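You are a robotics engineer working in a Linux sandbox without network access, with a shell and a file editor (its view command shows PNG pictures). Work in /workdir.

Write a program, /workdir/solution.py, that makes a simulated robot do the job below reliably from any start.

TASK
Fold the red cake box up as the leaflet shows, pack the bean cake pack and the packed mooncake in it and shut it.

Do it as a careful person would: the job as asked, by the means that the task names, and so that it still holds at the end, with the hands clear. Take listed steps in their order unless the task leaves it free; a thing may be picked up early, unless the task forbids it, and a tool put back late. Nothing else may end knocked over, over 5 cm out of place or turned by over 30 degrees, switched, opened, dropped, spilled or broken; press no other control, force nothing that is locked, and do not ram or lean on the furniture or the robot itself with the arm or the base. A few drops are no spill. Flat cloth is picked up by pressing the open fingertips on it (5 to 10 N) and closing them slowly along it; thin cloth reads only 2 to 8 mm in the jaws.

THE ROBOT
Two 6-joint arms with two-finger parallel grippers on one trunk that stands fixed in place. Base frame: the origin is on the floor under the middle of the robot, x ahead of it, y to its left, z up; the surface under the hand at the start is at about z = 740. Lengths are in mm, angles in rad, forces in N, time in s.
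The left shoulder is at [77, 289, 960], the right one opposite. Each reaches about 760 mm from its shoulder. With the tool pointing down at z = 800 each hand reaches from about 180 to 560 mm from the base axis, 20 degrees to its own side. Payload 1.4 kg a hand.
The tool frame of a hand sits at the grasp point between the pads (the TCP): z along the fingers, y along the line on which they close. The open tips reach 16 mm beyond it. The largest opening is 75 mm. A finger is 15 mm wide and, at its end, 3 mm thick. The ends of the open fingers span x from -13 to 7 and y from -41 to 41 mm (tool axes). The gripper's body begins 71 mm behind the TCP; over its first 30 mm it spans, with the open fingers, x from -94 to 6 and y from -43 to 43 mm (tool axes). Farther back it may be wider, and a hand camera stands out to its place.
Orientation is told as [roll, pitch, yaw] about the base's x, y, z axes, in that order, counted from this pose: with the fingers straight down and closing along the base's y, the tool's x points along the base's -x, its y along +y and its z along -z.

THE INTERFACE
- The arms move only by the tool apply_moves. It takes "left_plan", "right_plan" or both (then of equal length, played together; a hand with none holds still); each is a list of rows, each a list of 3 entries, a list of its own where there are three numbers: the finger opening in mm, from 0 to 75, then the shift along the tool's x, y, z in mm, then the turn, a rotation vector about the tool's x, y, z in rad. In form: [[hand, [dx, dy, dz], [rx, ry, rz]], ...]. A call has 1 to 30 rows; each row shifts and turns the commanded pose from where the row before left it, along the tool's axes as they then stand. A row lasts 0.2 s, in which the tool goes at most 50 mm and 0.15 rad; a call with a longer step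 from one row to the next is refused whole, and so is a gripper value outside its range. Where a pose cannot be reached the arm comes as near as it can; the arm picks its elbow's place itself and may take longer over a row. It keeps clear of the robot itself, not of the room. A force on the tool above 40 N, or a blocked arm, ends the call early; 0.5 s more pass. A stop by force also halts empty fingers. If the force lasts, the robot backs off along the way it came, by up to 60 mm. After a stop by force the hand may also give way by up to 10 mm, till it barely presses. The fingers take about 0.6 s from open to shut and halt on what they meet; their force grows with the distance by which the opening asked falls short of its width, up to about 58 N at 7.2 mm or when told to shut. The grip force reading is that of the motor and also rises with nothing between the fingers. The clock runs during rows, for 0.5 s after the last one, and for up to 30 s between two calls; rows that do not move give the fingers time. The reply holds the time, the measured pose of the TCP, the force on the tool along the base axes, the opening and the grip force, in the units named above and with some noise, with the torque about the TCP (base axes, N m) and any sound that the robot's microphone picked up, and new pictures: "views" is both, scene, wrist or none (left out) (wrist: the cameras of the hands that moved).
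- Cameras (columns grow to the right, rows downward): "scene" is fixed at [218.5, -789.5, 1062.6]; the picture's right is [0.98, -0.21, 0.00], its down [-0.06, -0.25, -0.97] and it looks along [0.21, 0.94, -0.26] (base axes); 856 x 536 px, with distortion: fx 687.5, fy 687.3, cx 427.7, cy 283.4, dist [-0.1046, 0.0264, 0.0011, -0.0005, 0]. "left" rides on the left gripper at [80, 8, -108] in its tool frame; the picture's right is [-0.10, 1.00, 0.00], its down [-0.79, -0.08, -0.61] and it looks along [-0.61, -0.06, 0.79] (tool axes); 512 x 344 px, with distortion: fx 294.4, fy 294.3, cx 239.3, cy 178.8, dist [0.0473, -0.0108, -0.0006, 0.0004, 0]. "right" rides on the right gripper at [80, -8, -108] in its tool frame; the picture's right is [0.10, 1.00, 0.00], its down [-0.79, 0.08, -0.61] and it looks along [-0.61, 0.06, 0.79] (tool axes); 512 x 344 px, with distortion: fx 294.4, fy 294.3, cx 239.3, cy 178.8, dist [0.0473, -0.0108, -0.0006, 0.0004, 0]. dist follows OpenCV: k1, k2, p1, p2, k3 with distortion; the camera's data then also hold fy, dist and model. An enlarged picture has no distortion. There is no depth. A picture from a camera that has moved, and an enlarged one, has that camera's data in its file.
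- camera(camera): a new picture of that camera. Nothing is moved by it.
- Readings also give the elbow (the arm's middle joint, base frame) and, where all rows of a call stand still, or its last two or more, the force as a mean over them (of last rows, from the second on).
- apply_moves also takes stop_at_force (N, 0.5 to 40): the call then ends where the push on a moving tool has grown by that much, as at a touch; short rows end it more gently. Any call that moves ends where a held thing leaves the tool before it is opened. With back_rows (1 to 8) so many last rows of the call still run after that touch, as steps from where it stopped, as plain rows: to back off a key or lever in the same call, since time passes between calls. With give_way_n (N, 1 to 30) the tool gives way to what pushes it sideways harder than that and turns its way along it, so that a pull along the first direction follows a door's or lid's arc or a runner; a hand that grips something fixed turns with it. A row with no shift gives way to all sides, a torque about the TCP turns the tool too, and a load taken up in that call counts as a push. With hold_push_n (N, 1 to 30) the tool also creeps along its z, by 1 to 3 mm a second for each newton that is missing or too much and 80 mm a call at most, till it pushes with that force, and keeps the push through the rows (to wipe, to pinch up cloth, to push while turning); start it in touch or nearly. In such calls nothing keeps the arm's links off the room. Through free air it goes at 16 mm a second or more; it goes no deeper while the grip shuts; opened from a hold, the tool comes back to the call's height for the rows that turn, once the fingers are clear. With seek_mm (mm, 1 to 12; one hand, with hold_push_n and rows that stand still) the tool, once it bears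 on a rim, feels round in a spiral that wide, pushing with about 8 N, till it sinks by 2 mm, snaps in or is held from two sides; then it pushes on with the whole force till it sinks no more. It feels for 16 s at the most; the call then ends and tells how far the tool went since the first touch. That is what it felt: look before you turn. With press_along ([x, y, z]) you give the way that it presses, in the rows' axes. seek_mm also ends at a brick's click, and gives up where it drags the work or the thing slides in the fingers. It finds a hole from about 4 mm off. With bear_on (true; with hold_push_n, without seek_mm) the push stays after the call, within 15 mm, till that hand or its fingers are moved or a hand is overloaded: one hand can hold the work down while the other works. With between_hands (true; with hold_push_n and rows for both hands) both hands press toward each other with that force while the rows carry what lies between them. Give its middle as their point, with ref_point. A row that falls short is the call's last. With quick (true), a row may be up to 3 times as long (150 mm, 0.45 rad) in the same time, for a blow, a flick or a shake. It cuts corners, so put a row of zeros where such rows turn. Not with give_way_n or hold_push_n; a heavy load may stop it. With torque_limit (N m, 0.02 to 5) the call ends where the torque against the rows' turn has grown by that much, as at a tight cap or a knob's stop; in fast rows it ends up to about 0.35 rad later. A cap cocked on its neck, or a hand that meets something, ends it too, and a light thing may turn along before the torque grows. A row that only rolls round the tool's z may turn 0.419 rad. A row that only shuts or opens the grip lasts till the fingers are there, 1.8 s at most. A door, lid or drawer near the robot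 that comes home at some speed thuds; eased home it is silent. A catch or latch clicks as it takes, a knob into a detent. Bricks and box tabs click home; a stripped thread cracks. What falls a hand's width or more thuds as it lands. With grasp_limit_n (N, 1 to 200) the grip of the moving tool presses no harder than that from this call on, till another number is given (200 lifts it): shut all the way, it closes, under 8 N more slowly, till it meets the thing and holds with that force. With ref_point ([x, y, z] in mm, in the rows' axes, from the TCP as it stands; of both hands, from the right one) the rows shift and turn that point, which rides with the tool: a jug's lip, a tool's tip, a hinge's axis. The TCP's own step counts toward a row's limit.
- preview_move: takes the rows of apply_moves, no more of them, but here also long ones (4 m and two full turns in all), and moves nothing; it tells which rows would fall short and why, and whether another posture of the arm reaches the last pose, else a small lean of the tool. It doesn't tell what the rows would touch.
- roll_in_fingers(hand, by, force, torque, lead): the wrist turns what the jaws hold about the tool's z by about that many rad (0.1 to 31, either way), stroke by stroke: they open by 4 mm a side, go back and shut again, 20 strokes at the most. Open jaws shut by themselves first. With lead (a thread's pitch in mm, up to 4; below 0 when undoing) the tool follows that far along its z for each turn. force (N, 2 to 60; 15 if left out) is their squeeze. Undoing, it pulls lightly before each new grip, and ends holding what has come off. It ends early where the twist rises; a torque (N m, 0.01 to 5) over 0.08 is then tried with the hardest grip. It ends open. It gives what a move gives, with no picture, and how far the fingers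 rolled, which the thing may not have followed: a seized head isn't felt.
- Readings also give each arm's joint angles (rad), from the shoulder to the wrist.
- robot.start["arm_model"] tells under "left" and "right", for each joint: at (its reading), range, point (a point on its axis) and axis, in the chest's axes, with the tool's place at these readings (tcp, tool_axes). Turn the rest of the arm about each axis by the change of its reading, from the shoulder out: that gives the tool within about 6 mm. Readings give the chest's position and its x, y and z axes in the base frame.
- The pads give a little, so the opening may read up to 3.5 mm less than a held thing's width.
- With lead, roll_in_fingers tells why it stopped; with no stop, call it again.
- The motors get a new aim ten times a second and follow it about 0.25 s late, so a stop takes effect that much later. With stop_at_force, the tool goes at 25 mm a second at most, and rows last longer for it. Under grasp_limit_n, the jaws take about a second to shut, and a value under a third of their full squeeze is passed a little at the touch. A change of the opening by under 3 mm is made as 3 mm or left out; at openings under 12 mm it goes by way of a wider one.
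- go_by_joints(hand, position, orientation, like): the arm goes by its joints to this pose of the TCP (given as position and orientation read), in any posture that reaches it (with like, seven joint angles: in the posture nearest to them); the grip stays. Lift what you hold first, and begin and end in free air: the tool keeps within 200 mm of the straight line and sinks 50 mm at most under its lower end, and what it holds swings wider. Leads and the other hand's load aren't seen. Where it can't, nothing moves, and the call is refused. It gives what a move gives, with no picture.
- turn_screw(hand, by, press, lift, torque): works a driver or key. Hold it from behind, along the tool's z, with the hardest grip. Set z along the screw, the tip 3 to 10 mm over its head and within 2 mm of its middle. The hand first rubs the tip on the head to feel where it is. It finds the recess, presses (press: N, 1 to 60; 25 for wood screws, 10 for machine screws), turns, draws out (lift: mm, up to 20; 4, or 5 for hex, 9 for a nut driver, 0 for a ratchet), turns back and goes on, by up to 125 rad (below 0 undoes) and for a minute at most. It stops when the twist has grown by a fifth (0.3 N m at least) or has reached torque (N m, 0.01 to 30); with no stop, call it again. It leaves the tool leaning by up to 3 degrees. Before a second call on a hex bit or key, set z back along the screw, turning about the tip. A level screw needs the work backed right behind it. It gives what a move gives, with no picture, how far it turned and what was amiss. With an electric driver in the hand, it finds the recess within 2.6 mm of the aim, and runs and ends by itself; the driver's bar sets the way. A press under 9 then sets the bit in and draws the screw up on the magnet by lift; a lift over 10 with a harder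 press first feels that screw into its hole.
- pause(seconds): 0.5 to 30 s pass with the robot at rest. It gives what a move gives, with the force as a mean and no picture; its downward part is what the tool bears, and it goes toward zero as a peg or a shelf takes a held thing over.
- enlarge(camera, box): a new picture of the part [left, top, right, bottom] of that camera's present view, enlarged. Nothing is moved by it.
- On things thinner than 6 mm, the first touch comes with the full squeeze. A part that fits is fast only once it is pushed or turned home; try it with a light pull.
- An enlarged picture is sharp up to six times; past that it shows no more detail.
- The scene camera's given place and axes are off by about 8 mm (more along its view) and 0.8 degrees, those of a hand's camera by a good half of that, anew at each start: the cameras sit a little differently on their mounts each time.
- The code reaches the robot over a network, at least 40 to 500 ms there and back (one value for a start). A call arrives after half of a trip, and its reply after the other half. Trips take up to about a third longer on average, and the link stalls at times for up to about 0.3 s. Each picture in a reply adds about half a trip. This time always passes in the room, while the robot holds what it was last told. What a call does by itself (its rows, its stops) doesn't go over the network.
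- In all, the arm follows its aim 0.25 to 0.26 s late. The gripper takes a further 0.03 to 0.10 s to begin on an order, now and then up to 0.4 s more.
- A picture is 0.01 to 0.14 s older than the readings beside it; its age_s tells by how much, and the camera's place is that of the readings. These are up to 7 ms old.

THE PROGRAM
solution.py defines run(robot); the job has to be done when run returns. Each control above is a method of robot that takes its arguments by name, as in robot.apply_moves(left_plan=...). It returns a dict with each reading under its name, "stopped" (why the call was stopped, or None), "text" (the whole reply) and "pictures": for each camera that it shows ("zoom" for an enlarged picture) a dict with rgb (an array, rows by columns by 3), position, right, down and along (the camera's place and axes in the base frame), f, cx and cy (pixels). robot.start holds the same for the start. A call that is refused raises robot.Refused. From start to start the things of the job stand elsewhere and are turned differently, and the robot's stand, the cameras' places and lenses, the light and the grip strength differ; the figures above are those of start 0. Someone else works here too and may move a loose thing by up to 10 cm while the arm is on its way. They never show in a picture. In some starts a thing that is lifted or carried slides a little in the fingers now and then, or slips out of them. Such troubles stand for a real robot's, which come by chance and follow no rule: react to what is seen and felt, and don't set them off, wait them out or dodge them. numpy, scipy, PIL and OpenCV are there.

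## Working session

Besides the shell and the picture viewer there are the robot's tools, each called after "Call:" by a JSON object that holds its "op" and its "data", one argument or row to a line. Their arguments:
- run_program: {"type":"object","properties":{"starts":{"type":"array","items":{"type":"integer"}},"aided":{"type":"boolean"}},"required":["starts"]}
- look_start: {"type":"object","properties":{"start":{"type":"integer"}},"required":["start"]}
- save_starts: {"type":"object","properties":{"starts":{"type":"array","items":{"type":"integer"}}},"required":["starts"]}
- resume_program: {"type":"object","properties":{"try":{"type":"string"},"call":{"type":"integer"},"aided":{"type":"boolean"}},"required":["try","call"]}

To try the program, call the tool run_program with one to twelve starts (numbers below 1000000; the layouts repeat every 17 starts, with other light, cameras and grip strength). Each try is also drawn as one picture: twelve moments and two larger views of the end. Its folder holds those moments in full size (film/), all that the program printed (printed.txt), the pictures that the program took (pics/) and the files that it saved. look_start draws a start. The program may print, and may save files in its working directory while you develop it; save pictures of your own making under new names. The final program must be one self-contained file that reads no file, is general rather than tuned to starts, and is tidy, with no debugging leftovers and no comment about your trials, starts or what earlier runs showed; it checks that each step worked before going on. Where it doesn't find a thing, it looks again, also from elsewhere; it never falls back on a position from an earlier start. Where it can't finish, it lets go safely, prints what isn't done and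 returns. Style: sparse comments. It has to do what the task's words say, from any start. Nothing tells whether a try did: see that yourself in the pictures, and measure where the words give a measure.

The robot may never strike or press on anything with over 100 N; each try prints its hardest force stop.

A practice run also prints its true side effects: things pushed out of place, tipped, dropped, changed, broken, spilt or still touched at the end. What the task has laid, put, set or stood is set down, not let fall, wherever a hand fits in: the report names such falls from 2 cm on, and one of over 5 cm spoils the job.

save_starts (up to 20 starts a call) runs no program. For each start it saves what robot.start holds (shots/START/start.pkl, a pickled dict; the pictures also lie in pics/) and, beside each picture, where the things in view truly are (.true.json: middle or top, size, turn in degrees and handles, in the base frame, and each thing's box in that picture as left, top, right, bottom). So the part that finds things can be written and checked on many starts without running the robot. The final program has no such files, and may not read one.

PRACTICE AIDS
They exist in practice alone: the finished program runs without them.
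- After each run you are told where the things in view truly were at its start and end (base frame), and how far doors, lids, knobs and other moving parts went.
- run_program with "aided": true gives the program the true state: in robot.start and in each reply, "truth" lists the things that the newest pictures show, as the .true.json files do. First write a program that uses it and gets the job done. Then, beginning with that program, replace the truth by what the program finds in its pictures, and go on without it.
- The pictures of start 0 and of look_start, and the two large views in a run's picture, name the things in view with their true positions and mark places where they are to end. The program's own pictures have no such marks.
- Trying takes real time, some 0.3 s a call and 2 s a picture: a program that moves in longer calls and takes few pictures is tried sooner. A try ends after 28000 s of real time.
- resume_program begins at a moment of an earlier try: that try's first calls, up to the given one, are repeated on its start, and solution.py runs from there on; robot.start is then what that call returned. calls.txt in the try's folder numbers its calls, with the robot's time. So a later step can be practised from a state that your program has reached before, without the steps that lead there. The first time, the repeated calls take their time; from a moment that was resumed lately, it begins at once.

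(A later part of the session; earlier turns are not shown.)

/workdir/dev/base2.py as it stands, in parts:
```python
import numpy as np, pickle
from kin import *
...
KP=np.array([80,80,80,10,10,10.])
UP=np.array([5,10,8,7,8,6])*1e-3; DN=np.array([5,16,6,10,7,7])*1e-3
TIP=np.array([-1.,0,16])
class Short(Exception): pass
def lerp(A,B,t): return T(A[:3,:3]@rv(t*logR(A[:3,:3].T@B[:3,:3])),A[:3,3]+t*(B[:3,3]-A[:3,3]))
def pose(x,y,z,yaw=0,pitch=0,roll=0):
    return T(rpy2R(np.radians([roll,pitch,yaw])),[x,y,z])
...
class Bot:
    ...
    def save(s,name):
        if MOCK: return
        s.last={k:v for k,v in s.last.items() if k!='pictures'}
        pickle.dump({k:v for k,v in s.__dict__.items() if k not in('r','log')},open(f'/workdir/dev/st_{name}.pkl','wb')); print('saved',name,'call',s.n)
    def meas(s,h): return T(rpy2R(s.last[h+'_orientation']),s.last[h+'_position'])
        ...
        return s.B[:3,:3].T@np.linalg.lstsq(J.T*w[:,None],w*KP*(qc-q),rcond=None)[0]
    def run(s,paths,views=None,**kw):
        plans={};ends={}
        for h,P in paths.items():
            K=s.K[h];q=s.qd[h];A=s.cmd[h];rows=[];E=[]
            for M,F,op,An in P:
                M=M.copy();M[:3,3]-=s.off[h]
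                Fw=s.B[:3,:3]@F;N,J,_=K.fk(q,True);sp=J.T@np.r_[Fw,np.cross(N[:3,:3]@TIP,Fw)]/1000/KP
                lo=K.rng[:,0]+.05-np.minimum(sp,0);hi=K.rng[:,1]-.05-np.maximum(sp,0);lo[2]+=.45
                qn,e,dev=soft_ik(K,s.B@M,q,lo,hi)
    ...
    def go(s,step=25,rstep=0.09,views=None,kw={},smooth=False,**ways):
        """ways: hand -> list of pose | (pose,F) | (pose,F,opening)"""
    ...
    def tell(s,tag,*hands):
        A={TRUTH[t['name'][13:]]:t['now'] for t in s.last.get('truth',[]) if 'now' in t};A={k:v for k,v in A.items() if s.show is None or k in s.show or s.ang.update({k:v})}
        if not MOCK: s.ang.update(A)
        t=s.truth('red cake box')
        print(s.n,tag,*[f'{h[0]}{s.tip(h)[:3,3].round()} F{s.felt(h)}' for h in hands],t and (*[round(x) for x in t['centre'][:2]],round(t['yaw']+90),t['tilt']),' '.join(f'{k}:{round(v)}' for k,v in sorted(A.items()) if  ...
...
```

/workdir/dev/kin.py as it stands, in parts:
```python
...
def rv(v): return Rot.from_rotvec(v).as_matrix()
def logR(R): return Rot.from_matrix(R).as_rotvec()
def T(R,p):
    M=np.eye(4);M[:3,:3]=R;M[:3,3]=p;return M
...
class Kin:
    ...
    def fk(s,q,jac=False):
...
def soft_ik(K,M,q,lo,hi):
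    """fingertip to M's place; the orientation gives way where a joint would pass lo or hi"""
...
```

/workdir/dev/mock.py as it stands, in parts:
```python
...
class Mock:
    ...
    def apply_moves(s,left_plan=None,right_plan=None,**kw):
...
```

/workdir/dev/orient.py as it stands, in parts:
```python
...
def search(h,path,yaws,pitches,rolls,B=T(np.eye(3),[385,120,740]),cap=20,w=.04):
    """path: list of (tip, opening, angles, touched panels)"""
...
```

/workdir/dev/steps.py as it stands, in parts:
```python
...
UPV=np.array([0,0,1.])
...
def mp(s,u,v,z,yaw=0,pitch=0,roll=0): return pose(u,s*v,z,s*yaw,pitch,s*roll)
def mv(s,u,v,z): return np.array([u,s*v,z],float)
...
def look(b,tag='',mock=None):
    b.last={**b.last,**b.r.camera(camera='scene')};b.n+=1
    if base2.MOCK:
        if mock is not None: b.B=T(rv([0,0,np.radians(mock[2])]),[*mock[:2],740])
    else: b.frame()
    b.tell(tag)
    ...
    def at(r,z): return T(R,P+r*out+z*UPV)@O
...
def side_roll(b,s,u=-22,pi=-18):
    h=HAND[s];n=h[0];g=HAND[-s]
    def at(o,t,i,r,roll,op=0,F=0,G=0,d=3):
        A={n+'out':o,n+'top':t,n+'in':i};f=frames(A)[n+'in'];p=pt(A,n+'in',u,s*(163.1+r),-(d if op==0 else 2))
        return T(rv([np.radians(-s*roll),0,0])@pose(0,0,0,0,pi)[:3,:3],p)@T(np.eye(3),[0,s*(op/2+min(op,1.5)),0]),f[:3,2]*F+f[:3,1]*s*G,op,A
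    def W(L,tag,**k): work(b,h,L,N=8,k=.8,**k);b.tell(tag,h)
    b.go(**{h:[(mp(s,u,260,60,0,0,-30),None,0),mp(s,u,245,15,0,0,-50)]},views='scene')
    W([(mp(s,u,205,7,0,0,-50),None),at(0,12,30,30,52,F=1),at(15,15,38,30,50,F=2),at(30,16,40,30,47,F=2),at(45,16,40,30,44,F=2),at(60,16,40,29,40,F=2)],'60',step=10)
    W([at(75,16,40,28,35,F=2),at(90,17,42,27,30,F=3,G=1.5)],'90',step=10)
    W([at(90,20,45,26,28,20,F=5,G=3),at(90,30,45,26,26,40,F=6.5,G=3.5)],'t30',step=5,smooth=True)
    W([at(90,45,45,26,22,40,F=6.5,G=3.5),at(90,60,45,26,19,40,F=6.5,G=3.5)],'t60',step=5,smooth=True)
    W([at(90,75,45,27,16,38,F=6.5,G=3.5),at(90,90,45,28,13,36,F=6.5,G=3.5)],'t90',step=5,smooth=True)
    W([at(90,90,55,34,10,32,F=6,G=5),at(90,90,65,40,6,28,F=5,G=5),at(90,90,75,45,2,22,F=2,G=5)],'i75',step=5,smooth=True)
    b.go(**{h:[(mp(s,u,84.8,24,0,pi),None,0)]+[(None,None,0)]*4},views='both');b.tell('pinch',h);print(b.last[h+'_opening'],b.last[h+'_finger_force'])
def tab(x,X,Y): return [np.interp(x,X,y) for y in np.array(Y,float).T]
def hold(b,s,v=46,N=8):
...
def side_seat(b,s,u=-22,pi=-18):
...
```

Call:
{"op": "resume_program", "data": {
  "try": "061_start1",
  "call": 129,
  "aided": true
}}

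```text
start 1: the program ran to its end; ended at 362 s after 23 calls; force stops 0; side effects: gift front is still touched; gift right roll is still touched; picture: runs/062_start1/film.png
truly, at the start (base frame, mm): red cake box middle [379.0, 122.0, 741.0], turned -80.0 degrees; bean cake pack middle [292.0, -196.0, 750.0], turned 46.0 degrees; red cake box inside top [383.0, 123.0, 743.0], turned -80.0 degrees; packed mooncake middle [425.0, -250.0, 751.0], turned -151.0 degrees; red cake box left outer wall middle [359.0, 243.0, 741.0], turned to 0.0 degrees (shut 90.0, open 0.0); red cake box front wall middle [286.0, 106.0, 741.0], turned to 0.0 degrees (shut 90.0, open 0.0); red cake box left front ear middle [268.0, 217.0, 741.0], turned to -0.0 degrees (shut 90.0, open 0.0); red cake box left wall top middle [353.0, 280.0, 741.0], turned to 0.0 degrees (shut 90.0, open 0.0); red cake box back wall middle [474.0, 138.0, 741.0], turned to -0.0 degrees (shut 90.0, open 0.0); red cake box left back ear middle [453.0, 249.0, 741.0], turned to 0.0 degrees (shut 90.0, open 0.0); red cake box left inner wall middle [347.0, 316.0, 741.0], turned to 0.0 degrees (shut 90.0, open 0.0); red cake box right outer wall middle [400.0, 1.0, 741.0], turned to 0.0 degrees (shut 90.0, open 0.0); red cake box right front ear middle [305.0, -5.0, 741.0], turned to -0.0 degrees (shut 90.0, open 0.0); red cake box right back ear middle [491.0, 27.0, 741.0], turned to 0.0 degrees (shut 90.0, open 0.0); red cake box right wall top middle [406.0, -36.0, 741.0], turned to 0.0 degrees (shut 90.0, open 0.0); red cake box left lid wing middle [550.0, 255.0, 741.0], turned to 0.0 degrees (shut 90.0, open 0.0)
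truly, at the end (base frame, mm): red cake box middle [408.0, 122.0, 742.0], turned -96.0 degrees; bean cake pack middle [292.0, -196.0, 750.0], turned 46.0 degrees; red cake box inside top [412.0, 122.0, 744.0], turned -96.0 degrees; red cake box right front ear middle [364.0, 41.0, 775.0], turned to 89.5 degrees (shut 90.0, open 0.0); red cake box front wall middle [345.0, 129.0, 775.0], turned to 88.2 degrees (shut 90.0, open 0.0); red cake box left inner wall middle [417.0, 225.0, 821.0], turned to 33.9 degrees (shut 90.0, open 0.0); red cake box right inner wall middle [399.0, 41.0, 777.0], turned to 88.9 degrees (shut 90.0, open 0.0); red cake box right outer wall middle [399.0, 34.0, 776.0], turned to 89.6 degrees (shut 90.0, open 0.0); red cake box right wall top middle [399.0, 38.0, 810.0], turned to 90.5 degrees (shut 90.0, open 0.0); red cake box left front ear middle [381.0, 211.0, 775.0], turned to 88.7 degrees (shut 90.0, open 0.0); red cake box left wall top middle [420.0, 253.0, 798.0], turned to 58.3 degrees (shut 90.0, open 0.0); red cake box right back ear middle [434.0, 34.0, 776.0], turned to 89.5 degrees (shut 90.0, open 0.0); red cake box left lid wing middle [492.0, 217.0, 870.0], turned to -3.6 degrees (shut 90.0, open 0.0); red cake box left back ear middle [451.0, 206.0, 776.0], turned to 85.1 degrees (shut 90.0, open 0.0); red cake box left outer wall middle [418.0, 232.0, 768.0], turned to 50.0 degrees (shut 90.0, open 0.0); red cake box lid middle [480.0, 115.0, 870.0], turned to -8.0 degrees (shut 90.0, open 0.0)
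truly, parts that move: red cake box left outer wall turns from 90 (shut) to 0 (open) degrees: 0 at the start, 0 to 90.4 on the way, 50 at the end; red cake box front wall turns from 90 (shut) to 0 (open) degrees: 0 at the start, 0 to 88.9 on the way, 88.2 at the end; red cake box left front ear turns from 90 (shut) to 0 (open) degrees: -0 at the start, -10.1 to 172 on the way, 88.7 at the end; red cake box left wall top turns from 90 (shut) to 0 (open) degrees: 0 at the start, 0 to 99.1 on the way, 58.3 at the end; red cake box back wall turns from 90 (shut) to 0 (open) degrees: -0 at the start, -0 to 88.4 on the way, 87.9 at the end; red cake box left back ear turns from 90 (shut) to 0 (open) degrees: 0 at the start, -18.9 to 155.4 on the way, 85.1 at the end; red cake box left inner wall turns from 90 (shut) to 0 (open) degrees: 0 at the start, 0 to 61.7 on the way, 33.9 at the end; red cake box right outer wall turns from 90 (shut) to 0 (open) degrees: 0 at the start, 0 to 89.6 on the way, 89.6 at the end
lin down [ 7.6 -0.1] edge [ 0.  -0.1] 134 lifted l[-38. 144.  61.] F[-0.3 -3.3  2.9] (406, 118, -5, 0) back:88 front:88 lbe:79 lfe:89 lin:48 lout:4 ltop:19
136 lifted (406, 118, -5, 0) back:88 front:88 lbe:79 lfe:89 lin:20 ltop:5
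saved c15 call 136
138 60 l[-25. 110.  94.] F[-0.1 -0.6  0.1] (406, 118, -5, 0) back:87 front:88 lbe:87 lfe:89 lin:33 lout:64 ltop:13
139 90 l[-26.  63.  91.] F[ 0.1 -2.3 -1. ] (406, 118, -5, 0) back:88 front:88 lbe:90 lfe:90 lin:40 lout:90 ltop:17
140 t30 l[-27.  59.  82.] F[ 0.2 -0.3 -7.2] (406, 118, -5, 0) back:88 front:88 lbe:89 lfe:89 lin:50 lout:84 ltop:53
141 t60 l[-27.  57.  68.] F[  0.9   1.6 -10.1] (406, 118, -5, 0) back:88 front:88 lbe:89 lfe:89 lin:58 lout:87 ltop:78
142 t90 l[-27.  58.  57.] F[  2.2   4.9 -13.7] (406, 118, -5, 0) back:88 front:88 lbe:90 lfe:90 lin:52 lout:89 ltop:99
143 i75 l[-22.  58.  33.] F[  2.2   4.4 -10.2] (406, 118, -5, 0) back:88 front:88 lbe:90 lfe:90 lin:59 lout:89 ltop:99
144 pinch l[-23.  69.  26.] F[ 0.9  3.4 -0.6] (406, 118, -5, 0) back:88 front:88 lbe:90 lfe:90 lin:62 lout:89 ltop:98
0.0 42.8
saved c16 call 144
pinch at [-22.6  68.7  26.4]
146 drag l[-28.  62.  13.] F[  1.9   3.  -24. ] (406, 118, -5, 0) back:88 front:88 lbe:90 lfe:90 lin:58 lout:89 ltop:99
150 on top l[-20.  65.  68.] F[ 0.1  0.3 -1.5] (408, 122, -6, 1) back:88 front:88 lbe:85 lfe:89 lin:34 lout:50 ltop:58
152 left done (408, 122, -6, 1) front:88 lbe:85 lfe:89 lin:34 lout:50 ltop:58
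saved c17 call 152
```

```bash
cd /workdir; cat runs/054_start1/printed.txt; ls runs/062_start1/pics
```

```text
91 held l[-63.  48.  36.] F[  0.3  -1.5 -11.5] (394, 119, -8, 0) back:86 rin:23 rtop:6
2.0 56.1
saved c9b call 91
93 60 r[ -21. -114.   97.] F[ 0.4  4.2 -3.1] (394, 119, -8, 0) back:86 rin:32 rout:63 rtop:12
94 90 r[-24. -71.  92.] F[ 1.4  7.4 -7.3] (394, 119, -8, 0) back:86 rin:39 rout:90 rtop:21
95 t30 r[-22. -69.  81.] F[ 0.9  4.1 -7.4] (394, 119, -8, 0) back:86 rin:59 rout:90 rtop:28
96 t60 r[-24. -74.  56.] F[-0.5 -0.6 -4.5] (394, 119, -8, 0) back:86 rin:61 rout:87 rtop:76
97 t90 r[-24. -82.  40.] F[ 0.  -2.5 -6.8] (394, 119, -8, 0) back:86 rin:65 rout:89 rtop:97
98 i75 r[-26. -70.  29.] F[ 1.4 -2.2 -6.2] (394, 118, -8, 0) back:86 rin:66 rout:89 rtop:96
99 pinch r[-22. -75.  32.] F[ 1.3 -1.1 -2.2] (396, 119, -7, 0) back:86 rin:109 rout:90 rtop:71
8.5 56.1
saved c10 call 99
100 open (395, 119, -7, 0) back:86 rin:109 rout:90 rtop:69
saved c11 call 101
174_scene.json
174_scene.png
181_scene.json
181_scene.png
182_scene.json
182_scene.png
189_left.json
189_left.png
189_scene.json
189_scene.png
191_left.json
191_left.png
195_left.json
195_left.png
197_scene.json
197_scene.png
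```

View /workdir/runs/062_start1/film.png

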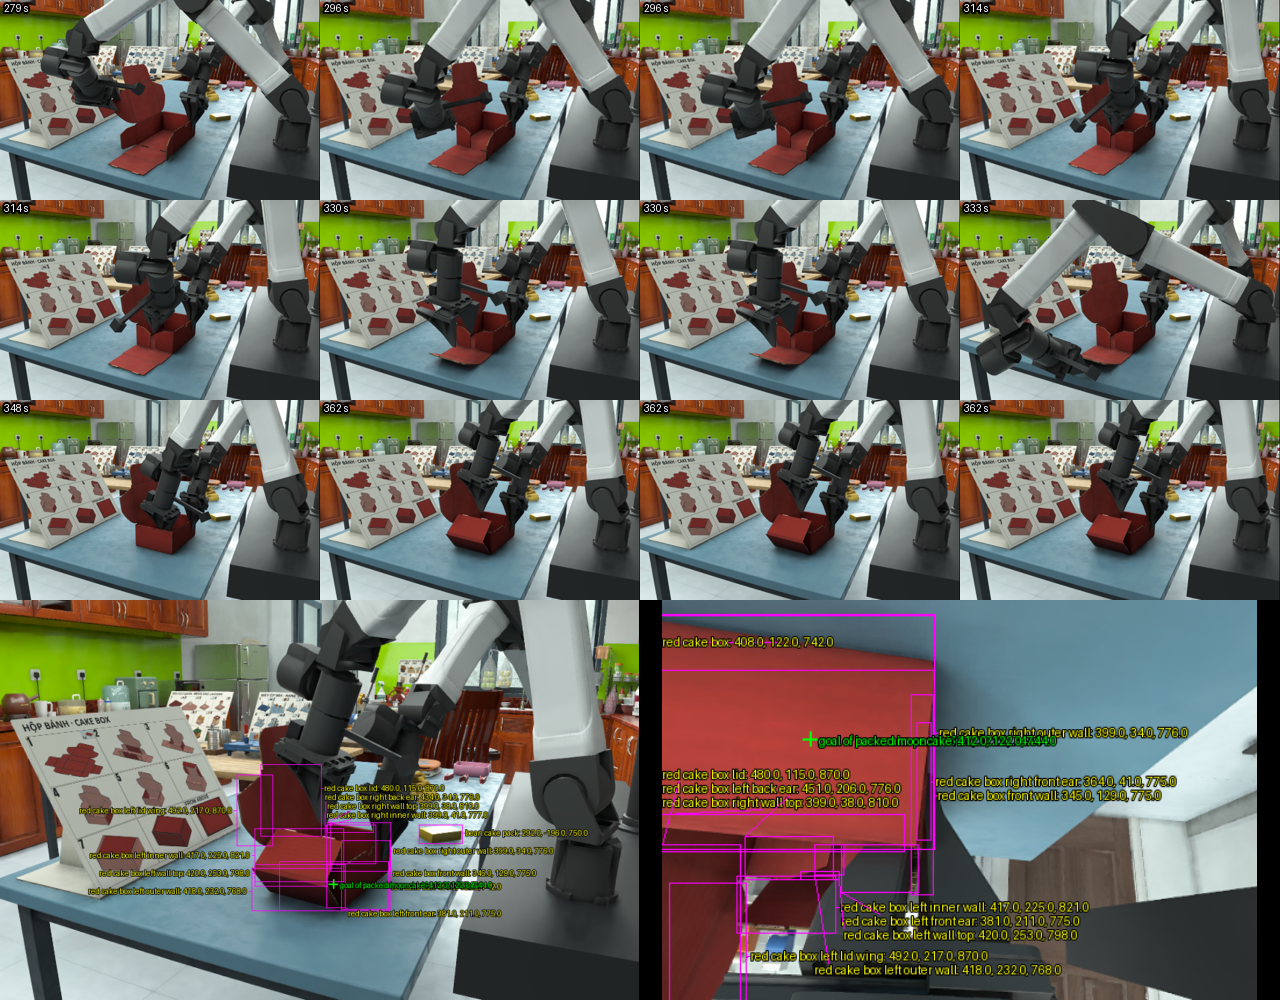

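```bash
cd /workdir; python3 - <<'E'
s=open('dev/steps.py').read()
a=s.index("    W([(mp(s,u,205,7,0,0,-50),None)");z=s.index("    b.go(**{h:[(mp(s,u,84.8,24,0,pi),None,0)]")
s=s[:a]+'''    W([(mp(s,u,205,7,0,0,-50),None),at(0,12,30,30,52,F=1),at(15,15,38,30,50,F=2),at(30,16,40,30,47,10,F=2),at(45,16,40,30,42,35,F=2),at(60,16,40,29,36,52,F=2)],'60',step=10,smooth=True)
    W([at(75,16,40,28,30,52,F=2),at(90,17,42,27,25,52,F=3,G=1.5)],'90',step=10)
    W([at(90,20,45,26,22,52,F=5,G=3),at(90,30,45,26,20,52,F=6.5,G=3.5)],'t30',step=5,smooth=True)
    W([at(90,45,45,26,18,52,F=6.5,G=3.5),at(90,60,45,26,16,52,F=6.5,G=3.5)],'t60',step=5,smooth=True)
    W([at(90,75,45,27,14,52,F=6.5,G=3.5),at(90,90,45,28,12,50,F=6.5,G=3.5)],'t90',step=5,smooth=True)
    W([at(90,90,55,34,9,44,F=6,G=5),at(90,90,65,40,6,36,F=5,G=5),at(90,90,75,45,2,26,F=2,G=5)],'i75',step=5,smooth=True)
'''+s[z:]
open('dev/steps.py','w').write(s)
E
cat > solution.py <<'E'
import sys; sys.path.insert(0,'/workdir/dev')
from steps import *
def run(robot):
    b=Bot(robot,'c15');b.show='back front lbe lfe lin ltop lout'.split()
    side_roll(b,1);b.save('c16')
    side_seat(b,1);b.ang.update(ltop=90,lin=90);look(b,'left done');b.save('c17')
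E
python3 dev/mock.py 1 c15
```

```text
!! run:5 side_r:127 W:125 work:12 | l fing-lin -1
!! run:5 side_r:133 | l fing-lfe -1, l fing-lout -1, l fing-ltop -1, l fing-lin -1
!! run:6 side_s:146 | l fing-lfe -1, l fing-lout -1, l fing-ltop -1, l fing-lin -1
!! run:6 side_s:147 | l fing-lfe -1, l fing-lout -1, l fing-ltop -1, l fing-lin -1
!! run:6 side_s:148 | l fing-lfe -1, l fing-lout -1, l fing-ltop -1, l fing-lin -1
calls 16 time 30
```

Call:
{"op": "resume_program", "data": {
  "try": "062_start1",
  "call": 136,
  "aided": true
}}

```text
start 1: the program ran to its end; ended at 366 s after 17 calls; force stops 0; side effects: gift front is still touched; picture: runs/063_start1/film.png
truly, at the start (base frame, mm): red cake box middle [379.0, 122.0, 741.0], turned -80.0 degrees; bean cake pack middle [292.0, -196.0, 750.0], turned 46.0 degrees; red cake box inside top [383.0, 123.0, 743.0], turned -80.0 degrees; packed mooncake middle [425.0, -250.0, 751.0], turned -151.0 degrees; red cake box left outer wall middle [359.0, 243.0, 741.0], turned to 0.0 degrees (shut 90.0, open 0.0); red cake box front wall middle [286.0, 106.0, 741.0], turned to 0.0 degrees (shut 90.0, open 0.0); red cake box left front ear middle [268.0, 217.0, 741.0], turned to -0.0 degrees (shut 90.0, open 0.0); red cake box left wall top middle [353.0, 280.0, 741.0], turned to 0.0 degrees (shut 90.0, open 0.0); red cake box back wall middle [474.0, 138.0, 741.0], turned to -0.0 degrees (shut 90.0, open 0.0); red cake box left back ear middle [453.0, 249.0, 741.0], turned to 0.0 degrees (shut 90.0, open 0.0); red cake box left inner wall middle [347.0, 316.0, 741.0], turned to 0.0 degrees (shut 90.0, open 0.0); red cake box right outer wall middle [400.0, 1.0, 741.0], turned to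 0.0 degrees (shut 90.0, open 0.0); red cake box right front ear middle [305.0, -5.0, 741.0], turned to -0.0 degrees (shut 90.0, open 0.0); red cake box right back ear middle [491.0, 27.0, 741.0], turned to 0.0 degrees (shut 90.0, open 0.0); red cake box right wall top middle [406.0, -36.0, 741.0], turned to 0.0 degrees (shut 90.0, open 0.0); red cake box left lid wing middle [550.0, 255.0, 741.0], turned to 0.0 degrees (shut 90.0, open 0.0)
truly, at the end (base frame, mm): red cake box middle [407.0, 118.0, 742.0], turned -96.0 degrees; bean cake pack middle [292.0, -196.0, 750.0], turned 46.0 degrees; red cake box inside top [411.0, 118.0, 743.0], turned -96.0 degrees; red cake box right front ear middle [364.0, 37.0, 775.0], turned to 89.5 degrees (shut 90.0, open 0.0); red cake box front wall middle [344.0, 124.0, 775.0], turned to 88.2 degrees (shut 90.0, open 0.0); red cake box left inner wall middle [417.0, 221.0, 815.0], turned to 70.6 degrees (shut 90.0, open 0.0); red cake box right inner wall middle [399.0, 37.0, 776.0], turned to 88.9 degrees (shut 90.0, open 0.0); red cake box right outer wall middle [398.0, 30.0, 776.0], turned to 89.6 degrees (shut 90.0, open 0.0); red cake box right wall top middle [398.0, 33.0, 810.0], turned to 90.5 degrees (shut 90.0, open 0.0); red cake box left wall top middle [420.0, 251.0, 797.0], turned to 33.8 degrees (shut 90.0, open 0.0); red cake box left lid wing middle [492.0, 213.0, 869.0], turned to -3.6 degrees (shut 90.0, open 0.0); red cake box left front ear middle [380.0, 207.0, 775.0], turned to 88.8 degrees (shut 90.0, open 0.0); red cake box right back ear middle [433.0, 30.0, 775.0], turned to 89.5 degrees (shut 90.0, open 0.0); red cake box left outer wall middle [417.0, 228.0, 767.0], turned to 49.3 degrees (shut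 90.0, open 0.0); red cake box left back ear middle [450.0, 201.0, 775.0], turned to 85.2 degrees (shut 90.0, open 0.0); red cake box lid middle [480.0, 111.0, 869.0], turned to -7.8 degrees (shut 90.0, open 0.0)
truly, parts that move: red cake box left outer wall turns from 90 (shut) to 0 (open) degrees: 0 at the start, 0 to 90.4 on the way, 49.3 at the end; red cake box front wall turns from 90 (shut) to 0 (open) degrees: 0 at the start, 0 to 88.9 on the way, 88.2 at the end; red cake box left front ear turns from 90 (shut) to 0 (open) degrees: -0 at the start, -0 to 90.1 on the way, 88.8 at the end; red cake box left wall top turns from 90 (shut) to 0 (open) degrees: 0 at the start, 0 to 60.7 on the way, 33.8 at the end; red cake box back wall turns from 90 (shut) to 0 (open) degrees: -0 at the start, -0 to 88.4 on the way, 88.1 at the end; red cake box left back ear turns from 90 (shut) to 0 (open) degrees: 0 at the start, 0 to 90 on the way, 85.2 at the end; red cake box left inner wall turns from 90 (shut) to 0 (open) degrees: 0 at the start, 0 to 131 on the way, 70.6 at the end; red cake box right outer wall turns from 90 (shut) to 0 (open) degrees: 0 at the start, 0 to 89.6 on the way, 89.6 at the end
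138 60 l[-24. 131.  79.] F[ 0.2 -1.1 -1.2] (406, 118, -5, 0) back:87 front:88 lbe:87 lfe:89 lin:33 lout:65 ltop:13
139 90 l[-25.  86.  80.] F[ 0.5 -2.6 -2.7] (406, 118, -5, 0) back:88 front:88 lbe:90 lfe:90 lin:39 lout:90 ltop:17
140 t30 l[-28.  74.  75.] F[-0.  -2.5 -4. ] (406, 118, -5, 0) back:88 front:88 lbe:90 lfe:90 lin:48 lout:90 ltop:26
141 t60 l[-29.  76.  54.] F[-0.4  0.2 -5.5] (406, 118, -5, 0) back:88 front:88 lbe:90 lfe:90 lin:72 lout:90 ltop:36
142 t90 l[-32.  88.  39.] F[ 0.2  2.2 -6.4] (406, 118, -5, 0) back:88 front:88 lbe:89 lfe:89 lin:109 lout:87 ltop:31
143 i75 l[-36.  82.  18.] F[ 0.4  1.6 -0.3] (406, 118, -5, 0) back:88 front:88 lbe:90 lfe:90 lin:131 lout:90 ltop:31
144 pinch l[-35.  87.  18.] F[ 0.7 -0.5  3.2] (406, 118, -6, 0) back:88 front:88 lbe:90 lfe:90 lin:123 lout:90 ltop:57
8.2 55.8
saved c16 call 144
pinch at [-35.3  87.4  17.7]
146 drag l[-35.  88.   8.] F[  1.3  -0.4 -23.2] (406, 118, -6, 0) back:88 front:88 lbe:90 lfe:90 lin:119 lout:90 ltop:60
150 on top l[-14.  84.  71.] F[-0.1  0.2 -3.4] (407, 118, -6, 1) back:88 front:89 lbe:85 lfe:89 lin:83 lout:49 ltop:37
151 seated l[-14.  85.  70.] F[ -0.8   0.3 -14.5] (407, 118, -6, 0) back:88 front:88 lbe:85 lfe:89 lin:83 lout:49 ltop:37
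153 left done (407, 118, -6, 0) front:88 lbe:85 lfe:89 lin:71 lout:49 ltop:34
saved c17 call 153
```

```bash
cd /workdir; python3 - <<'E'
s=open('dev/steps.py').read()
a=s.index("    W([(mp(s,u,205,7,0,0,-50),None)");z=s.index("def tab(")
s=s[:a]+'''    W([(mp(s,u,205,7,0,0,-50),None),at(0,12,30,30,52,F=1),at(15,15,38,30,50,F=2),at(30,16,40,30,47,10,F=2),at(45,16,40,30,44,35,F=2),at(60,16,40,29,42,52,F=2)],'60',step=10,smooth=True)
    W([at(75,16,40,28,40,52,F=2),at(90,17,42,27,40,52,F=3,G=1),at(90,25,62,27,40,52,F=5,G=1.5)],'flat',step=8)
    def st(z,roll,op,fv,fz): return T(rv([np.radians(-s*roll),0,0])@pose(0,0,0,0,pi)[:3,:3],[u,s*89.7,z])@T(np.eye(3),[0,-s*op/2,0]),mv(s,0,-fv,-fz),op
    W([st(54,40,36,2.5,6),st(60,40,24,3,9)],'near',step=4,smooth=True)
    W([st(55,25,24,3,12)],'s3',step=4,smooth=True)
    W([st(50,10,22,2,14)],'s4',step=4,smooth=True)
    W([st(42,0,18,1,14)],'s5',step=4,smooth=True)
    b.go(**{h:[st(38,0,9,0,14)[:2]+(0,)]+[(None,-14*UPV,0)]*4},views='both');b.tell('pinch',h);print(b.last[h+'_opening'],b.last[h+'_finger_force'])
'''+s[z:]
open('dev/steps.py','w').write(s)
E
python3 dev/mock.py 1 c15
```

```text
!! run:5 side_r:127 W:125 work:12 | l fing-lin -1
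!! run:5 side_r:132 W:125 work:12 | l fing-lin -1
!! run:5 side_r:133 W:125 work:12 | l fing-lin -1, l fing-lout 0, l fing-ltop 0
!! run:5 side_r:134 | l fing-lfe -1, l fing-lout 0, l fing-ltop -1, l fing-lin -1
!! run:6 side_s:147 | l fing-lfe -1, l fing-lout 0, l fing-ltop -1, l fing-lin -1
!! run:6 side_s:148 | l fing-lfe -1, l fing-lout 0, l fing-ltop -1, l fing-lin -1
!! run:6 side_s:149 | l fing-lfe -1, l fing-lout 0, l fing-ltop -1, l fing-lin -1
!! run:6 side_s:151 | l fing-lin -1
calls 16 time 31
```

Call:
{"op": "resume_program", "data": {
  "try": "062_start1",
  "call": 136,
  "aided": true
}}

```text
start 1: the program crashed; ended at 342 s after 4 calls; force stops 0; side effects: gift front is still touched; gift left side is still touched; gift left inner is still touched; picture: runs/064_start1/film.png
truly, at the start (base frame, mm): red cake box middle [379.0, 122.0, 741.0], turned -80.0 degrees; bean cake pack middle [292.0, -196.0, 750.0], turned 46.0 degrees; red cake box inside top [383.0, 123.0, 743.0], turned -80.0 degrees; packed mooncake middle [425.0, -250.0, 751.0], turned -151.0 degrees; red cake box left outer wall middle [359.0, 243.0, 741.0], turned to 0.0 degrees (shut 90.0, open 0.0); red cake box front wall middle [286.0, 106.0, 741.0], turned to 0.0 degrees (shut 90.0, open 0.0); red cake box left front ear middle [268.0, 217.0, 741.0], turned to -0.0 degrees (shut 90.0, open 0.0); red cake box left wall top middle [353.0, 280.0, 741.0], turned to 0.0 degrees (shut 90.0, open 0.0); red cake box back wall middle [474.0, 138.0, 741.0], turned to -0.0 degrees (shut 90.0, open 0.0); red cake box left back ear middle [453.0, 249.0, 741.0], turned to 0.0 degrees (shut 90.0, open 0.0); red cake box left inner wall middle [347.0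, 316.0, 741.0], turned to 0.0 degrees (shut 90.0, open 0.0); red cake box right outer wall middle [400.0, 1.0, 741.0], turned to 0.0 degrees (shut 90.0, open 0.0); red cake box right front ear middle [305.0, -5.0, 741.0], turned to -0.0 degrees (shut 90.0, open 0.0); red cake box right back ear middle [491.0, 27.0, 741.0], turned to 0.0 degrees (shut 90.0, open 0.0); red cake box right wall top middle [406.0, -36.0, 741.0], turned to 0.0 degrees (shut 90.0, open 0.0); red cake box left lid wing middle [550.0, 255.0, 741.0], turned to 0.0 degrees (shut 90.0, open 0.0)
truly, at the end (base frame, mm): red cake box middle [406.0, 117.0, 742.0], turned -96.0 degrees; bean cake pack middle [292.0, -196.0, 750.0], turned 46.0 degrees; red cake box inside top [410.0, 117.0, 743.0], turned -96.0 degrees; red cake box left wall top middle [415.0, 207.0, 811.0], turned to 62.6 degrees (shut 90.0, open 0.0); red cake box left front ear middle [380.0, 206.0, 775.0], turned to 89.2 degrees (shut 90.0, open 0.0); red cake box right front ear middle [363.0, 36.0, 775.0], turned to 89.5 degrees (shut 90.0, open 0.0); red cake box left outer wall middle [415.0, 208.0, 776.0], turned to 85.8 degrees (shut 90.0, open 0.0); red cake box left inner wall middle [412.0, 177.0, 794.0], turned to 65.6 degrees (shut 90.0, open 0.0); red cake box front wall middle [344.0, 124.0, 775.0], turned to 88.4 degrees (shut 90.0, open 0.0); red cake box right inner wall middle [398.0, 36.0, 776.0], turned to 88.9 degrees (shut 90.0, open 0.0); red cake box right outer wall middle [398.0, 29.0, 776.0], turned to 89.6 degrees (shut 90.0, open 0.0); red cake box right wall top middle [398.0, 33.0, 809.0], turned to 90.5 degrees (shut 90.0, open 0.0); red cake box left back ear middle [450.0, 199.0, 775.0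], turned to 89.1 degrees (shut 90.0, open 0.0); red cake box right back ear middle [433.0, 29.0, 775.0], turned to 89.5 degrees (shut 90.0, open 0.0); red cake box left lid wing middle [493.0, 212.0, 869.0], turned to -3.6 degrees (shut 90.0, open 0.0); red cake box back wall middle [469.0, 111.0, 776.0], turned to 87.7 degrees (shut 90.0, open 0.0)
truly, parts that move: red cake box left outer wall turns from 90 (shut) to 0 (open) degrees: 0 at the start, 0 to 90.4 on the way, 85.8 at the end; red cake box front wall turns from 90 (shut) to 0 (open) degrees: 0 at the start, 0 to 88.4 on the way, 88.4 at the end; red cake box left front ear turns from 90 (shut) to 0 (open) degrees: -0 at the start, -0 to 90 on the way, 89.2 at the end; red cake box left wall top turns from 90 (shut) to 0 (open) degrees: 0 at the start, 0 to 62.6 on the way, 62.6 at the end; red cake box back wall turns from 90 (shut) to 0 (open) degrees: -0 at the start, -0 to 88.4 on the way, 87.7 at the end; red cake box left back ear turns from 90 (shut) to 0 (open) degrees: 0 at the start, 0 to 90 on the way, 89.1 at the end; red cake box left inner wall turns from 90 (shut) to 0 (open) degrees: 0 at the start, 0 to 65.7 on the way, 65.6 at the end; red cake box right outer wall turns from 90 (shut) to 0 (open) degrees: 0 at the start, 0 to 89.6 on the way, 89.6 at the end
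138 60 l[-25. 130.  76.] F[-0.1 -1.2 -1.2] (406, 118, -5, 0) back:87 front:88 lbe:87 lfe:89 lin:33 lout:65 ltop:13
139 flat l[-26.  79.  58.] F[ 0.3 -2.1 -4.8] (406, 118, -5, 0) back:88 front:88 lbe:90 lfe:90 lin:48 lout:90 ltop:39
Traceback (most recent call last):
  File "solution.py", line 5, in run
    side_roll(b,1);b.save('c16')
    ~~~~~~~~~^^^^^
  File "/workdir/dev/steps.py", line 130, in side_roll
    W([st(54,40,36,2.5,6),st(60,40,24,3,9)],'near',step=4,smooth=True)
    ~^^^^^^^^^^^^^^^^^^^^^^^^^^^^^^^^^^^^^^^^^^^^^^^^^^^^^^^^^^^^^^^^^
  File "/workdir/dev/steps.py", line 125, in W
    def W(L,tag,**k): work(b,h,L,N=8,k=.8,**k);b.tell(tag,h)
                      ~~~~^^^^^^^^^^^^^^^^^^^^
  File "/workdir/dev/steps.py", line 12, in work
    b.go(**{h:L,g:[(None,-N*UPV-(0 if w[1] is None else k*np.array(w[1])*[1,1,0])) for w in L]},**kw)
    ~~~~^^^^^^^^^^^^^^^^^^^^^^^^^^^^^^^^^^^^^^^^^^^^^^^^^^^^^^^^^^^^^^^^^^^^^^^^^^^^^^^^^^^^^^^^^^^^^
  File "/workdir/dev/base2.py", line 91, in go
    return s.run(paths,views,**kw)
           ~~~~~^^^^^^^^^^^^^^^^^^
  File "/workdir/dev/base2.py", line 66, in run
    if bad: raise Short(bad)
            ^^^^^^^^^^^^^^^^
base2.Short: ['stopped in row 4 (left hand): the held thing left the tool; the commanded pose is now the measured one']
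```

Call:
{"op": "resume_program", "data": {
  "try": "062_start1",
  "call": 136,
  "aided": true
}}

```text
start 1: the program ran to its end; ended at 345 s after 5 calls; force stops 0; side effects: gift front is still touched; gift left side is still touched; gift left inner is still touched; picture: runs/065_start1/film.png
truly, at the start (base frame, mm): red cake box middle [379.0, 122.0, 741.0], turned -80.0 degrees; bean cake pack middle [292.0, -196.0, 750.0], turned 46.0 degrees; red cake box inside top [383.0, 123.0, 743.0], turned -80.0 degrees; packed mooncake middle [425.0, -250.0, 751.0], turned -151.0 degrees; red cake box left outer wall middle [359.0, 243.0, 741.0], turned to 0.0 degrees (shut 90.0, open 0.0); red cake box front wall middle [286.0, 106.0, 741.0], turned to 0.0 degrees (shut 90.0, open 0.0); red cake box left front ear middle [268.0, 217.0, 741.0], turned to -0.0 degrees (shut 90.0, open 0.0); red cake box left wall top middle [353.0, 280.0, 741.0], turned to 0.0 degrees (shut 90.0, open 0.0); red cake box back wall middle [474.0, 138.0, 741.0], turned to -0.0 degrees (shut 90.0, open 0.0); red cake box left back ear middle [453.0, 249.0, 741.0], turned to 0.0 degrees (shut 90.0, open 0.0); red cake box left inner wall middle [347.0, 316.0, 741.0], turned to 0.0 degrees (shut 90.0, open 0.0); red cake box right outer wall middle [400.0, 1.0, 741.0], turned to 0.0 degrees (shut 90.0, open 0.0); red cake box right front ear middle [305.0, -5.0, 741.0], turned to -0.0 degrees (shut 90.0, open 0.0); red cake box right back ear middle [491.0, 27.0, 741.0], turned to 0.0 degrees (shut 90.0, open 0.0); red cake box right wall top middle [406.0, -36.0, 741.0], turned to 0.0 degrees (shut 90.0, open 0.0); red cake box left lid wing middle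 [550.0, 255.0, 741.0], turned to 0.0 degrees (shut 90.0, open 0.0)
truly, at the end (base frame, mm): red cake box middle [407.0, 117.0, 742.0], turned -96.0 degrees; bean cake pack middle [292.0, -196.0, 750.0], turned 46.0 degrees; red cake box inside top [410.0, 117.0, 743.0], turned -96.0 degrees; red cake box left wall top middle [415.0, 208.0, 811.0], turned to 60.8 degrees (shut 90.0, open 0.0); red cake box left front ear middle [380.0, 206.0, 775.0], turned to 89.2 degrees (shut 90.0, open 0.0); red cake box right front ear middle [364.0, 36.0, 775.0], turned to 89.5 degrees (shut 90.0, open 0.0); red cake box left outer wall middle [415.0, 208.0, 776.0], turned to 85.6 degrees (shut 90.0, open 0.0); red cake box left inner wall middle [413.0, 180.0, 791.0], turned to 75.0 degrees (shut 90.0, open 0.0); red cake box front wall middle [344.0, 124.0, 775.0], turned to 88.3 degrees (shut 90.0, open 0.0); red cake box right inner wall middle [399.0, 36.0, 776.0], turned to 88.9 degrees (shut 90.0, open 0.0); red cake box right outer wall middle [398.0, 29.0, 776.0], turned to 89.6 degrees (shut 90.0, open 0.0); red cake box right wall top middle [398.0, 33.0, 810.0], turned to 90.5 degrees (shut 90.0, open 0.0); red cake box left back ear middle [450.0, 199.0, 775.0], turned to 89.1 degrees (shut 90.0, open 0.0); red cake box right back ear middle [433.0, 29.0, 775.0], turned to 89.5 degrees (shut 90.0, open 0.0); red cake box left lid wing middle [493.0, 212.0, 869.0], turned to -3.6 degrees (shut 90.0, open 0.0); red cake box back wall middle [469.0, 111.0, 776.0], turned to 87.8 degrees (shut 90.0, open 0.0)
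truly, parts that move: red cake box left outer wall turns from 90 (shut) to 0 (open) degrees: 0 at the start, 0 to 90.4 on the way, 85.6 at the end; red cake box front wall turns from 90 (shut) to 0 (open) degrees: 0 at the start, 0 to 88.4 on the way, 88.3 at the end; red cake box left front ear turns from 90 (shut) to 0 (open) degrees: -0 at the start, -0 to 90.1 on the way, 89.2 at the end; red cake box left wall top turns from 90 (shut) to 0 (open) degrees: 0 at the start, 0 to 60.9 on the way, 60.8 at the end; red cake box back wall turns from 90 (shut) to 0 (open) degrees: -0 at the start, -0 to 88.4 on the way, 87.8 at the end; red cake box left back ear turns from 90 (shut) to 0 (open) degrees: 0 at the start, 0 to 90 on the way, 89.1 at the end; red cake box left inner wall turns from 90 (shut) to 0 (open) degrees: 0 at the start, 0 to 75 on the way, 75 at the end; red cake box right outer wall turns from 90 (shut) to 0 (open) degrees: 0 at the start, 0 to 89.6 on the way, 89.6 at the end
.0, -0.614, 1.443], 'right_force': [-1.6, -1.5, 10.0], 'right_wrist_torque': [-0.09, 0.1, 0.0], 'right_opening': 2.0, 'right_finger_force': 56.2, 'right_joint angles': [0.876, 0.621, 0.0, 1.862, 0.122, 1.257, -0.48], 'right_elbow': [171.2, -166.9, 1174.9], "left joints allow a turn about the tool's z of": [2.269, -2.094], "right joints allow a turn about the tool's z of": [2.618, -1.571], 'chest position': [-0.1, -0.1, 960.0], 'chest axes': [[1.0, 0.0, 0.0001], [0.0, 1.0, 0.0001], [-0.0001, -0.0001, 1.0]]}
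left [372.  209.7 796.3]
right [310.6  50.9 758.8]
{'stopped': 'stopped in row 4 (left hand): the held thing left the tool; the commanded pose is now the measured one', 'time': 342.2, 'left_position': [383.4, 212.1, 806.8], 'left_orientation': [-0.677, -0.241, 0.105], 'left_force': [-0.1, 0.0, 2.6], 'left_wrist_torque': [0.02, -0.03, -0.02], 'left_opening': 24.8, 'left_finger_force': 2.0, 'left_joint angles': [-0.052, 0.44, 0.0, 2.192, 0.229, 0.908, 0.066], 'left_elbow': [192.1, 307.1, 1199.0], 'right_position': [330.2, 74.0, 794.9], 'right_orientation': [0.0, -0.62, 1.442], 'right_force': [-0.1, 0.8, 0.8], 'right_wrist_torque': [0.05, 0.1, 0.02], 'right_opening': 2.0, 'right_finger_force': 56.0, 'right_joint angles': [0.874, 0.618, 0.0, 1.862, 0.122, 1.255, -0.478], 'right_elbow': [171.2, -166.9, 1174.9], "left joints allow a turn about the tool's z of": [2.269, -2.094], "right joints allow a turn about the tool's z of": [2.618, -1.571], 'chest position': [-0.0, 0.0, 960.0], 'chest axes': [[1.0, 0.0, 0.0], [0.0, 1.0, 0.0], [0.0, 0.0, 1.0]], 'stopped in row 4 (left hand)': 'the held thing left the tool; the commanded pose is now the measured one'}
left [369.9 215.  803.4]
right [312.5  57.5 762.1]
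time: 344.8
left_position: [383.6, 213.4, 806.0]
left_orientation: [-0.669, -0.241, 0.107]
left_force: [-0.7, 0.3, 0.4]
left_mean force: [-0.26, 0.26, 0.17]
left_wrist_torque: [0.02, -0.03, 0.0]
left_opening: 22.8
left_finger_force: 5.2
left_joint angles: [-0.052, 0.44, 0.0, 2.192, 0.23, 0.916, 0.066]
left_elbow: [192.1, 307.1, 1199.0]
right_position: [330.2, 73.9, 794.9]
right_orientation: [0.0, -0.62, 1.442]
right_force: [0.1, -0.6, -0.5]
right_mean force: [0.12, -0.41, 0.74]
right_wrist_torque: [-0.01, 0.06, 0.0]
right_opening: 2.0
right_finger_force: 55.8
right_joint angles: [0.874, 0.618, 0.0, 1.861, 0.122, 1.255, -0.478]
right_elbow: [171.2, -166.9, 1174.9]
chest position: [-0.0, 0.0, 960.0]
chest axes: [[1.0, 0.0, 0.0], [0.0, 1.0, 0.0], [0.0, 0.0, 1.0]]
```

```bash
cd /workdir; python3 - <<'E'
s=open('dev/base2.py').read()
a=s.index("    def run(s,paths");z=s.index("        if MOCK:\n            for h in H:")
s=s[:a]+'''    def aim(s,h):
        """the commanded pose, as the motors' torque shows it"""
        q=s.q(h);J=s.K[h].fk(q,True)[1];w=np.r_[np.array(s.last[h+'_force'])/1000,s.last[h+'_wrist_torque']]
        return s.K[h].fk(q-J.T@w/KP)
    def run(s,paths,views=None,**kw):
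        ends={}
        for h,P in paths.items():
            K=s.K[h];q=s.qd[h];E=[]
            for M,F,op,An in P:
                M=M.copy();M[:3,3]-=s.off[h]
                Fw=s.B[:3,:3]@F;N,J,_=K.fk(q,True);sp=J.T@np.r_[Fw,np.cross(N[:3,:3]@TIP,Fw)]/1000/KP
                lo=K.rng[:,0]+.05-np.minimum(sp,0);hi=K.rng[:,1]-.05-np.maximum(sp,0);lo[2]+=.45
                qn,e,dev=soft_ik(K,s.B@M,q,lo,hi)
                if e>2 or dev>30: raise Short(f'{h} ik {e:.1f} {dev:.0f} {np.round(qn*100)} at {M[:3,3]}')
                if MOCK: MOCK(K,qn,op,s.B,An,h,dev)
                s.lead[h]=np.clip(s.lead[h]+3*(qn-q),-DN,UP);q=qn
                N,J,_=K.fk(q,True)
                tau=J.T@np.r_[Fw/1000,np.cross(N[:3,:3]@TIP,Fw)/1000]
                E.append((K.fk(q+s.lead[h]+tau/KP),float(op)))
            s.qd[h]=q;s.F[h]=np.array(F,float);s.op[h]=op;ends[h]=E
        while ends[h]:
            plans={}
            for g,E in ends.items():
                A=s.cmd[g];plans[g]=[]
                for C,op in E[:30]:
                    plans[g].append([op,(A[:3,:3].T@(C[:3,3]-A[:3,3])).tolist(),logR(A[:3,:3].T@C[:3,:3]).tolist()]);A=C
            k=dict(kw);n=len(plans[h])
            if views and len(ends[h])<=30: k['views']=views
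            s.last=s.r.apply_moves(**{g+'_plan':p for g,p in plans.items()},**k); s.n+=1
            s.heard+=[l for l in s.last['text'].split('\\n') if 'sound' in l or 'hear' in l or 'click' in l]
            bad=[f'{k}: {v}' for k,v in s.last.items() if 'out of reach' in k]+([s.last['stopped']] if s.last['stopped'] else [])
            if bad and 'held thing left' in bad[0]:
                n=int(re.search(r'row (\\d+)',bad[0])[1])-1;print('[let go in row',n+1,']',end=' ')
                for g in H:
                    E=ends.get(g) or [(s.cmd[g],float(s.op[g]))]*len(ends[h]);s.cmd[g]=s.meas(g)
                    ends[g]=[(lerp(s.cmd[g],E[n][0],t),E[n][1]) for t in(.25,.5,.75)]+E[n:] if g!=h else E
                E=ends[h];ends[h]=[(lerp(s.cmd[h],E[n][0],t),E[n][1]) for t in(.25,.5,.75)]+E[n:]
                continue
            for g in ends: s.cmd[g]=ends[g][n-1][0];ends[g]=ends[g][n:]
            s.log.append(({g:s.cmd[g].copy() for g in H},s.last))
            if bad: raise Short(bad)
'''+s[z:]
s=s.replace("import numpy as np, pickle","import numpy as np, pickle, re")
open('dev/base2.py','w').write(s)
E
cat > solution.py <<'E'
import sys; sys.path.insert(0,'/workdir/dev')
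from steps import *
def run(robot):
    b=Bot(robot,'c15');b.show='lin ltop lout'.split()
    side_roll(b,1);b.save('c16')
    side_seat(b,1);b.ang.update(ltop=90,lin=90);look(b,'left done');b.save('c17')
    pickle.dump([(c,{k:v for k,v in r.items() if k!='pictures'}) for c,r in b.log],open('log.pkl','wb'))
E
python3 dev/mock.py 1 c15 2>&1 | tail -1
```

```text
calls 16 time 31
```

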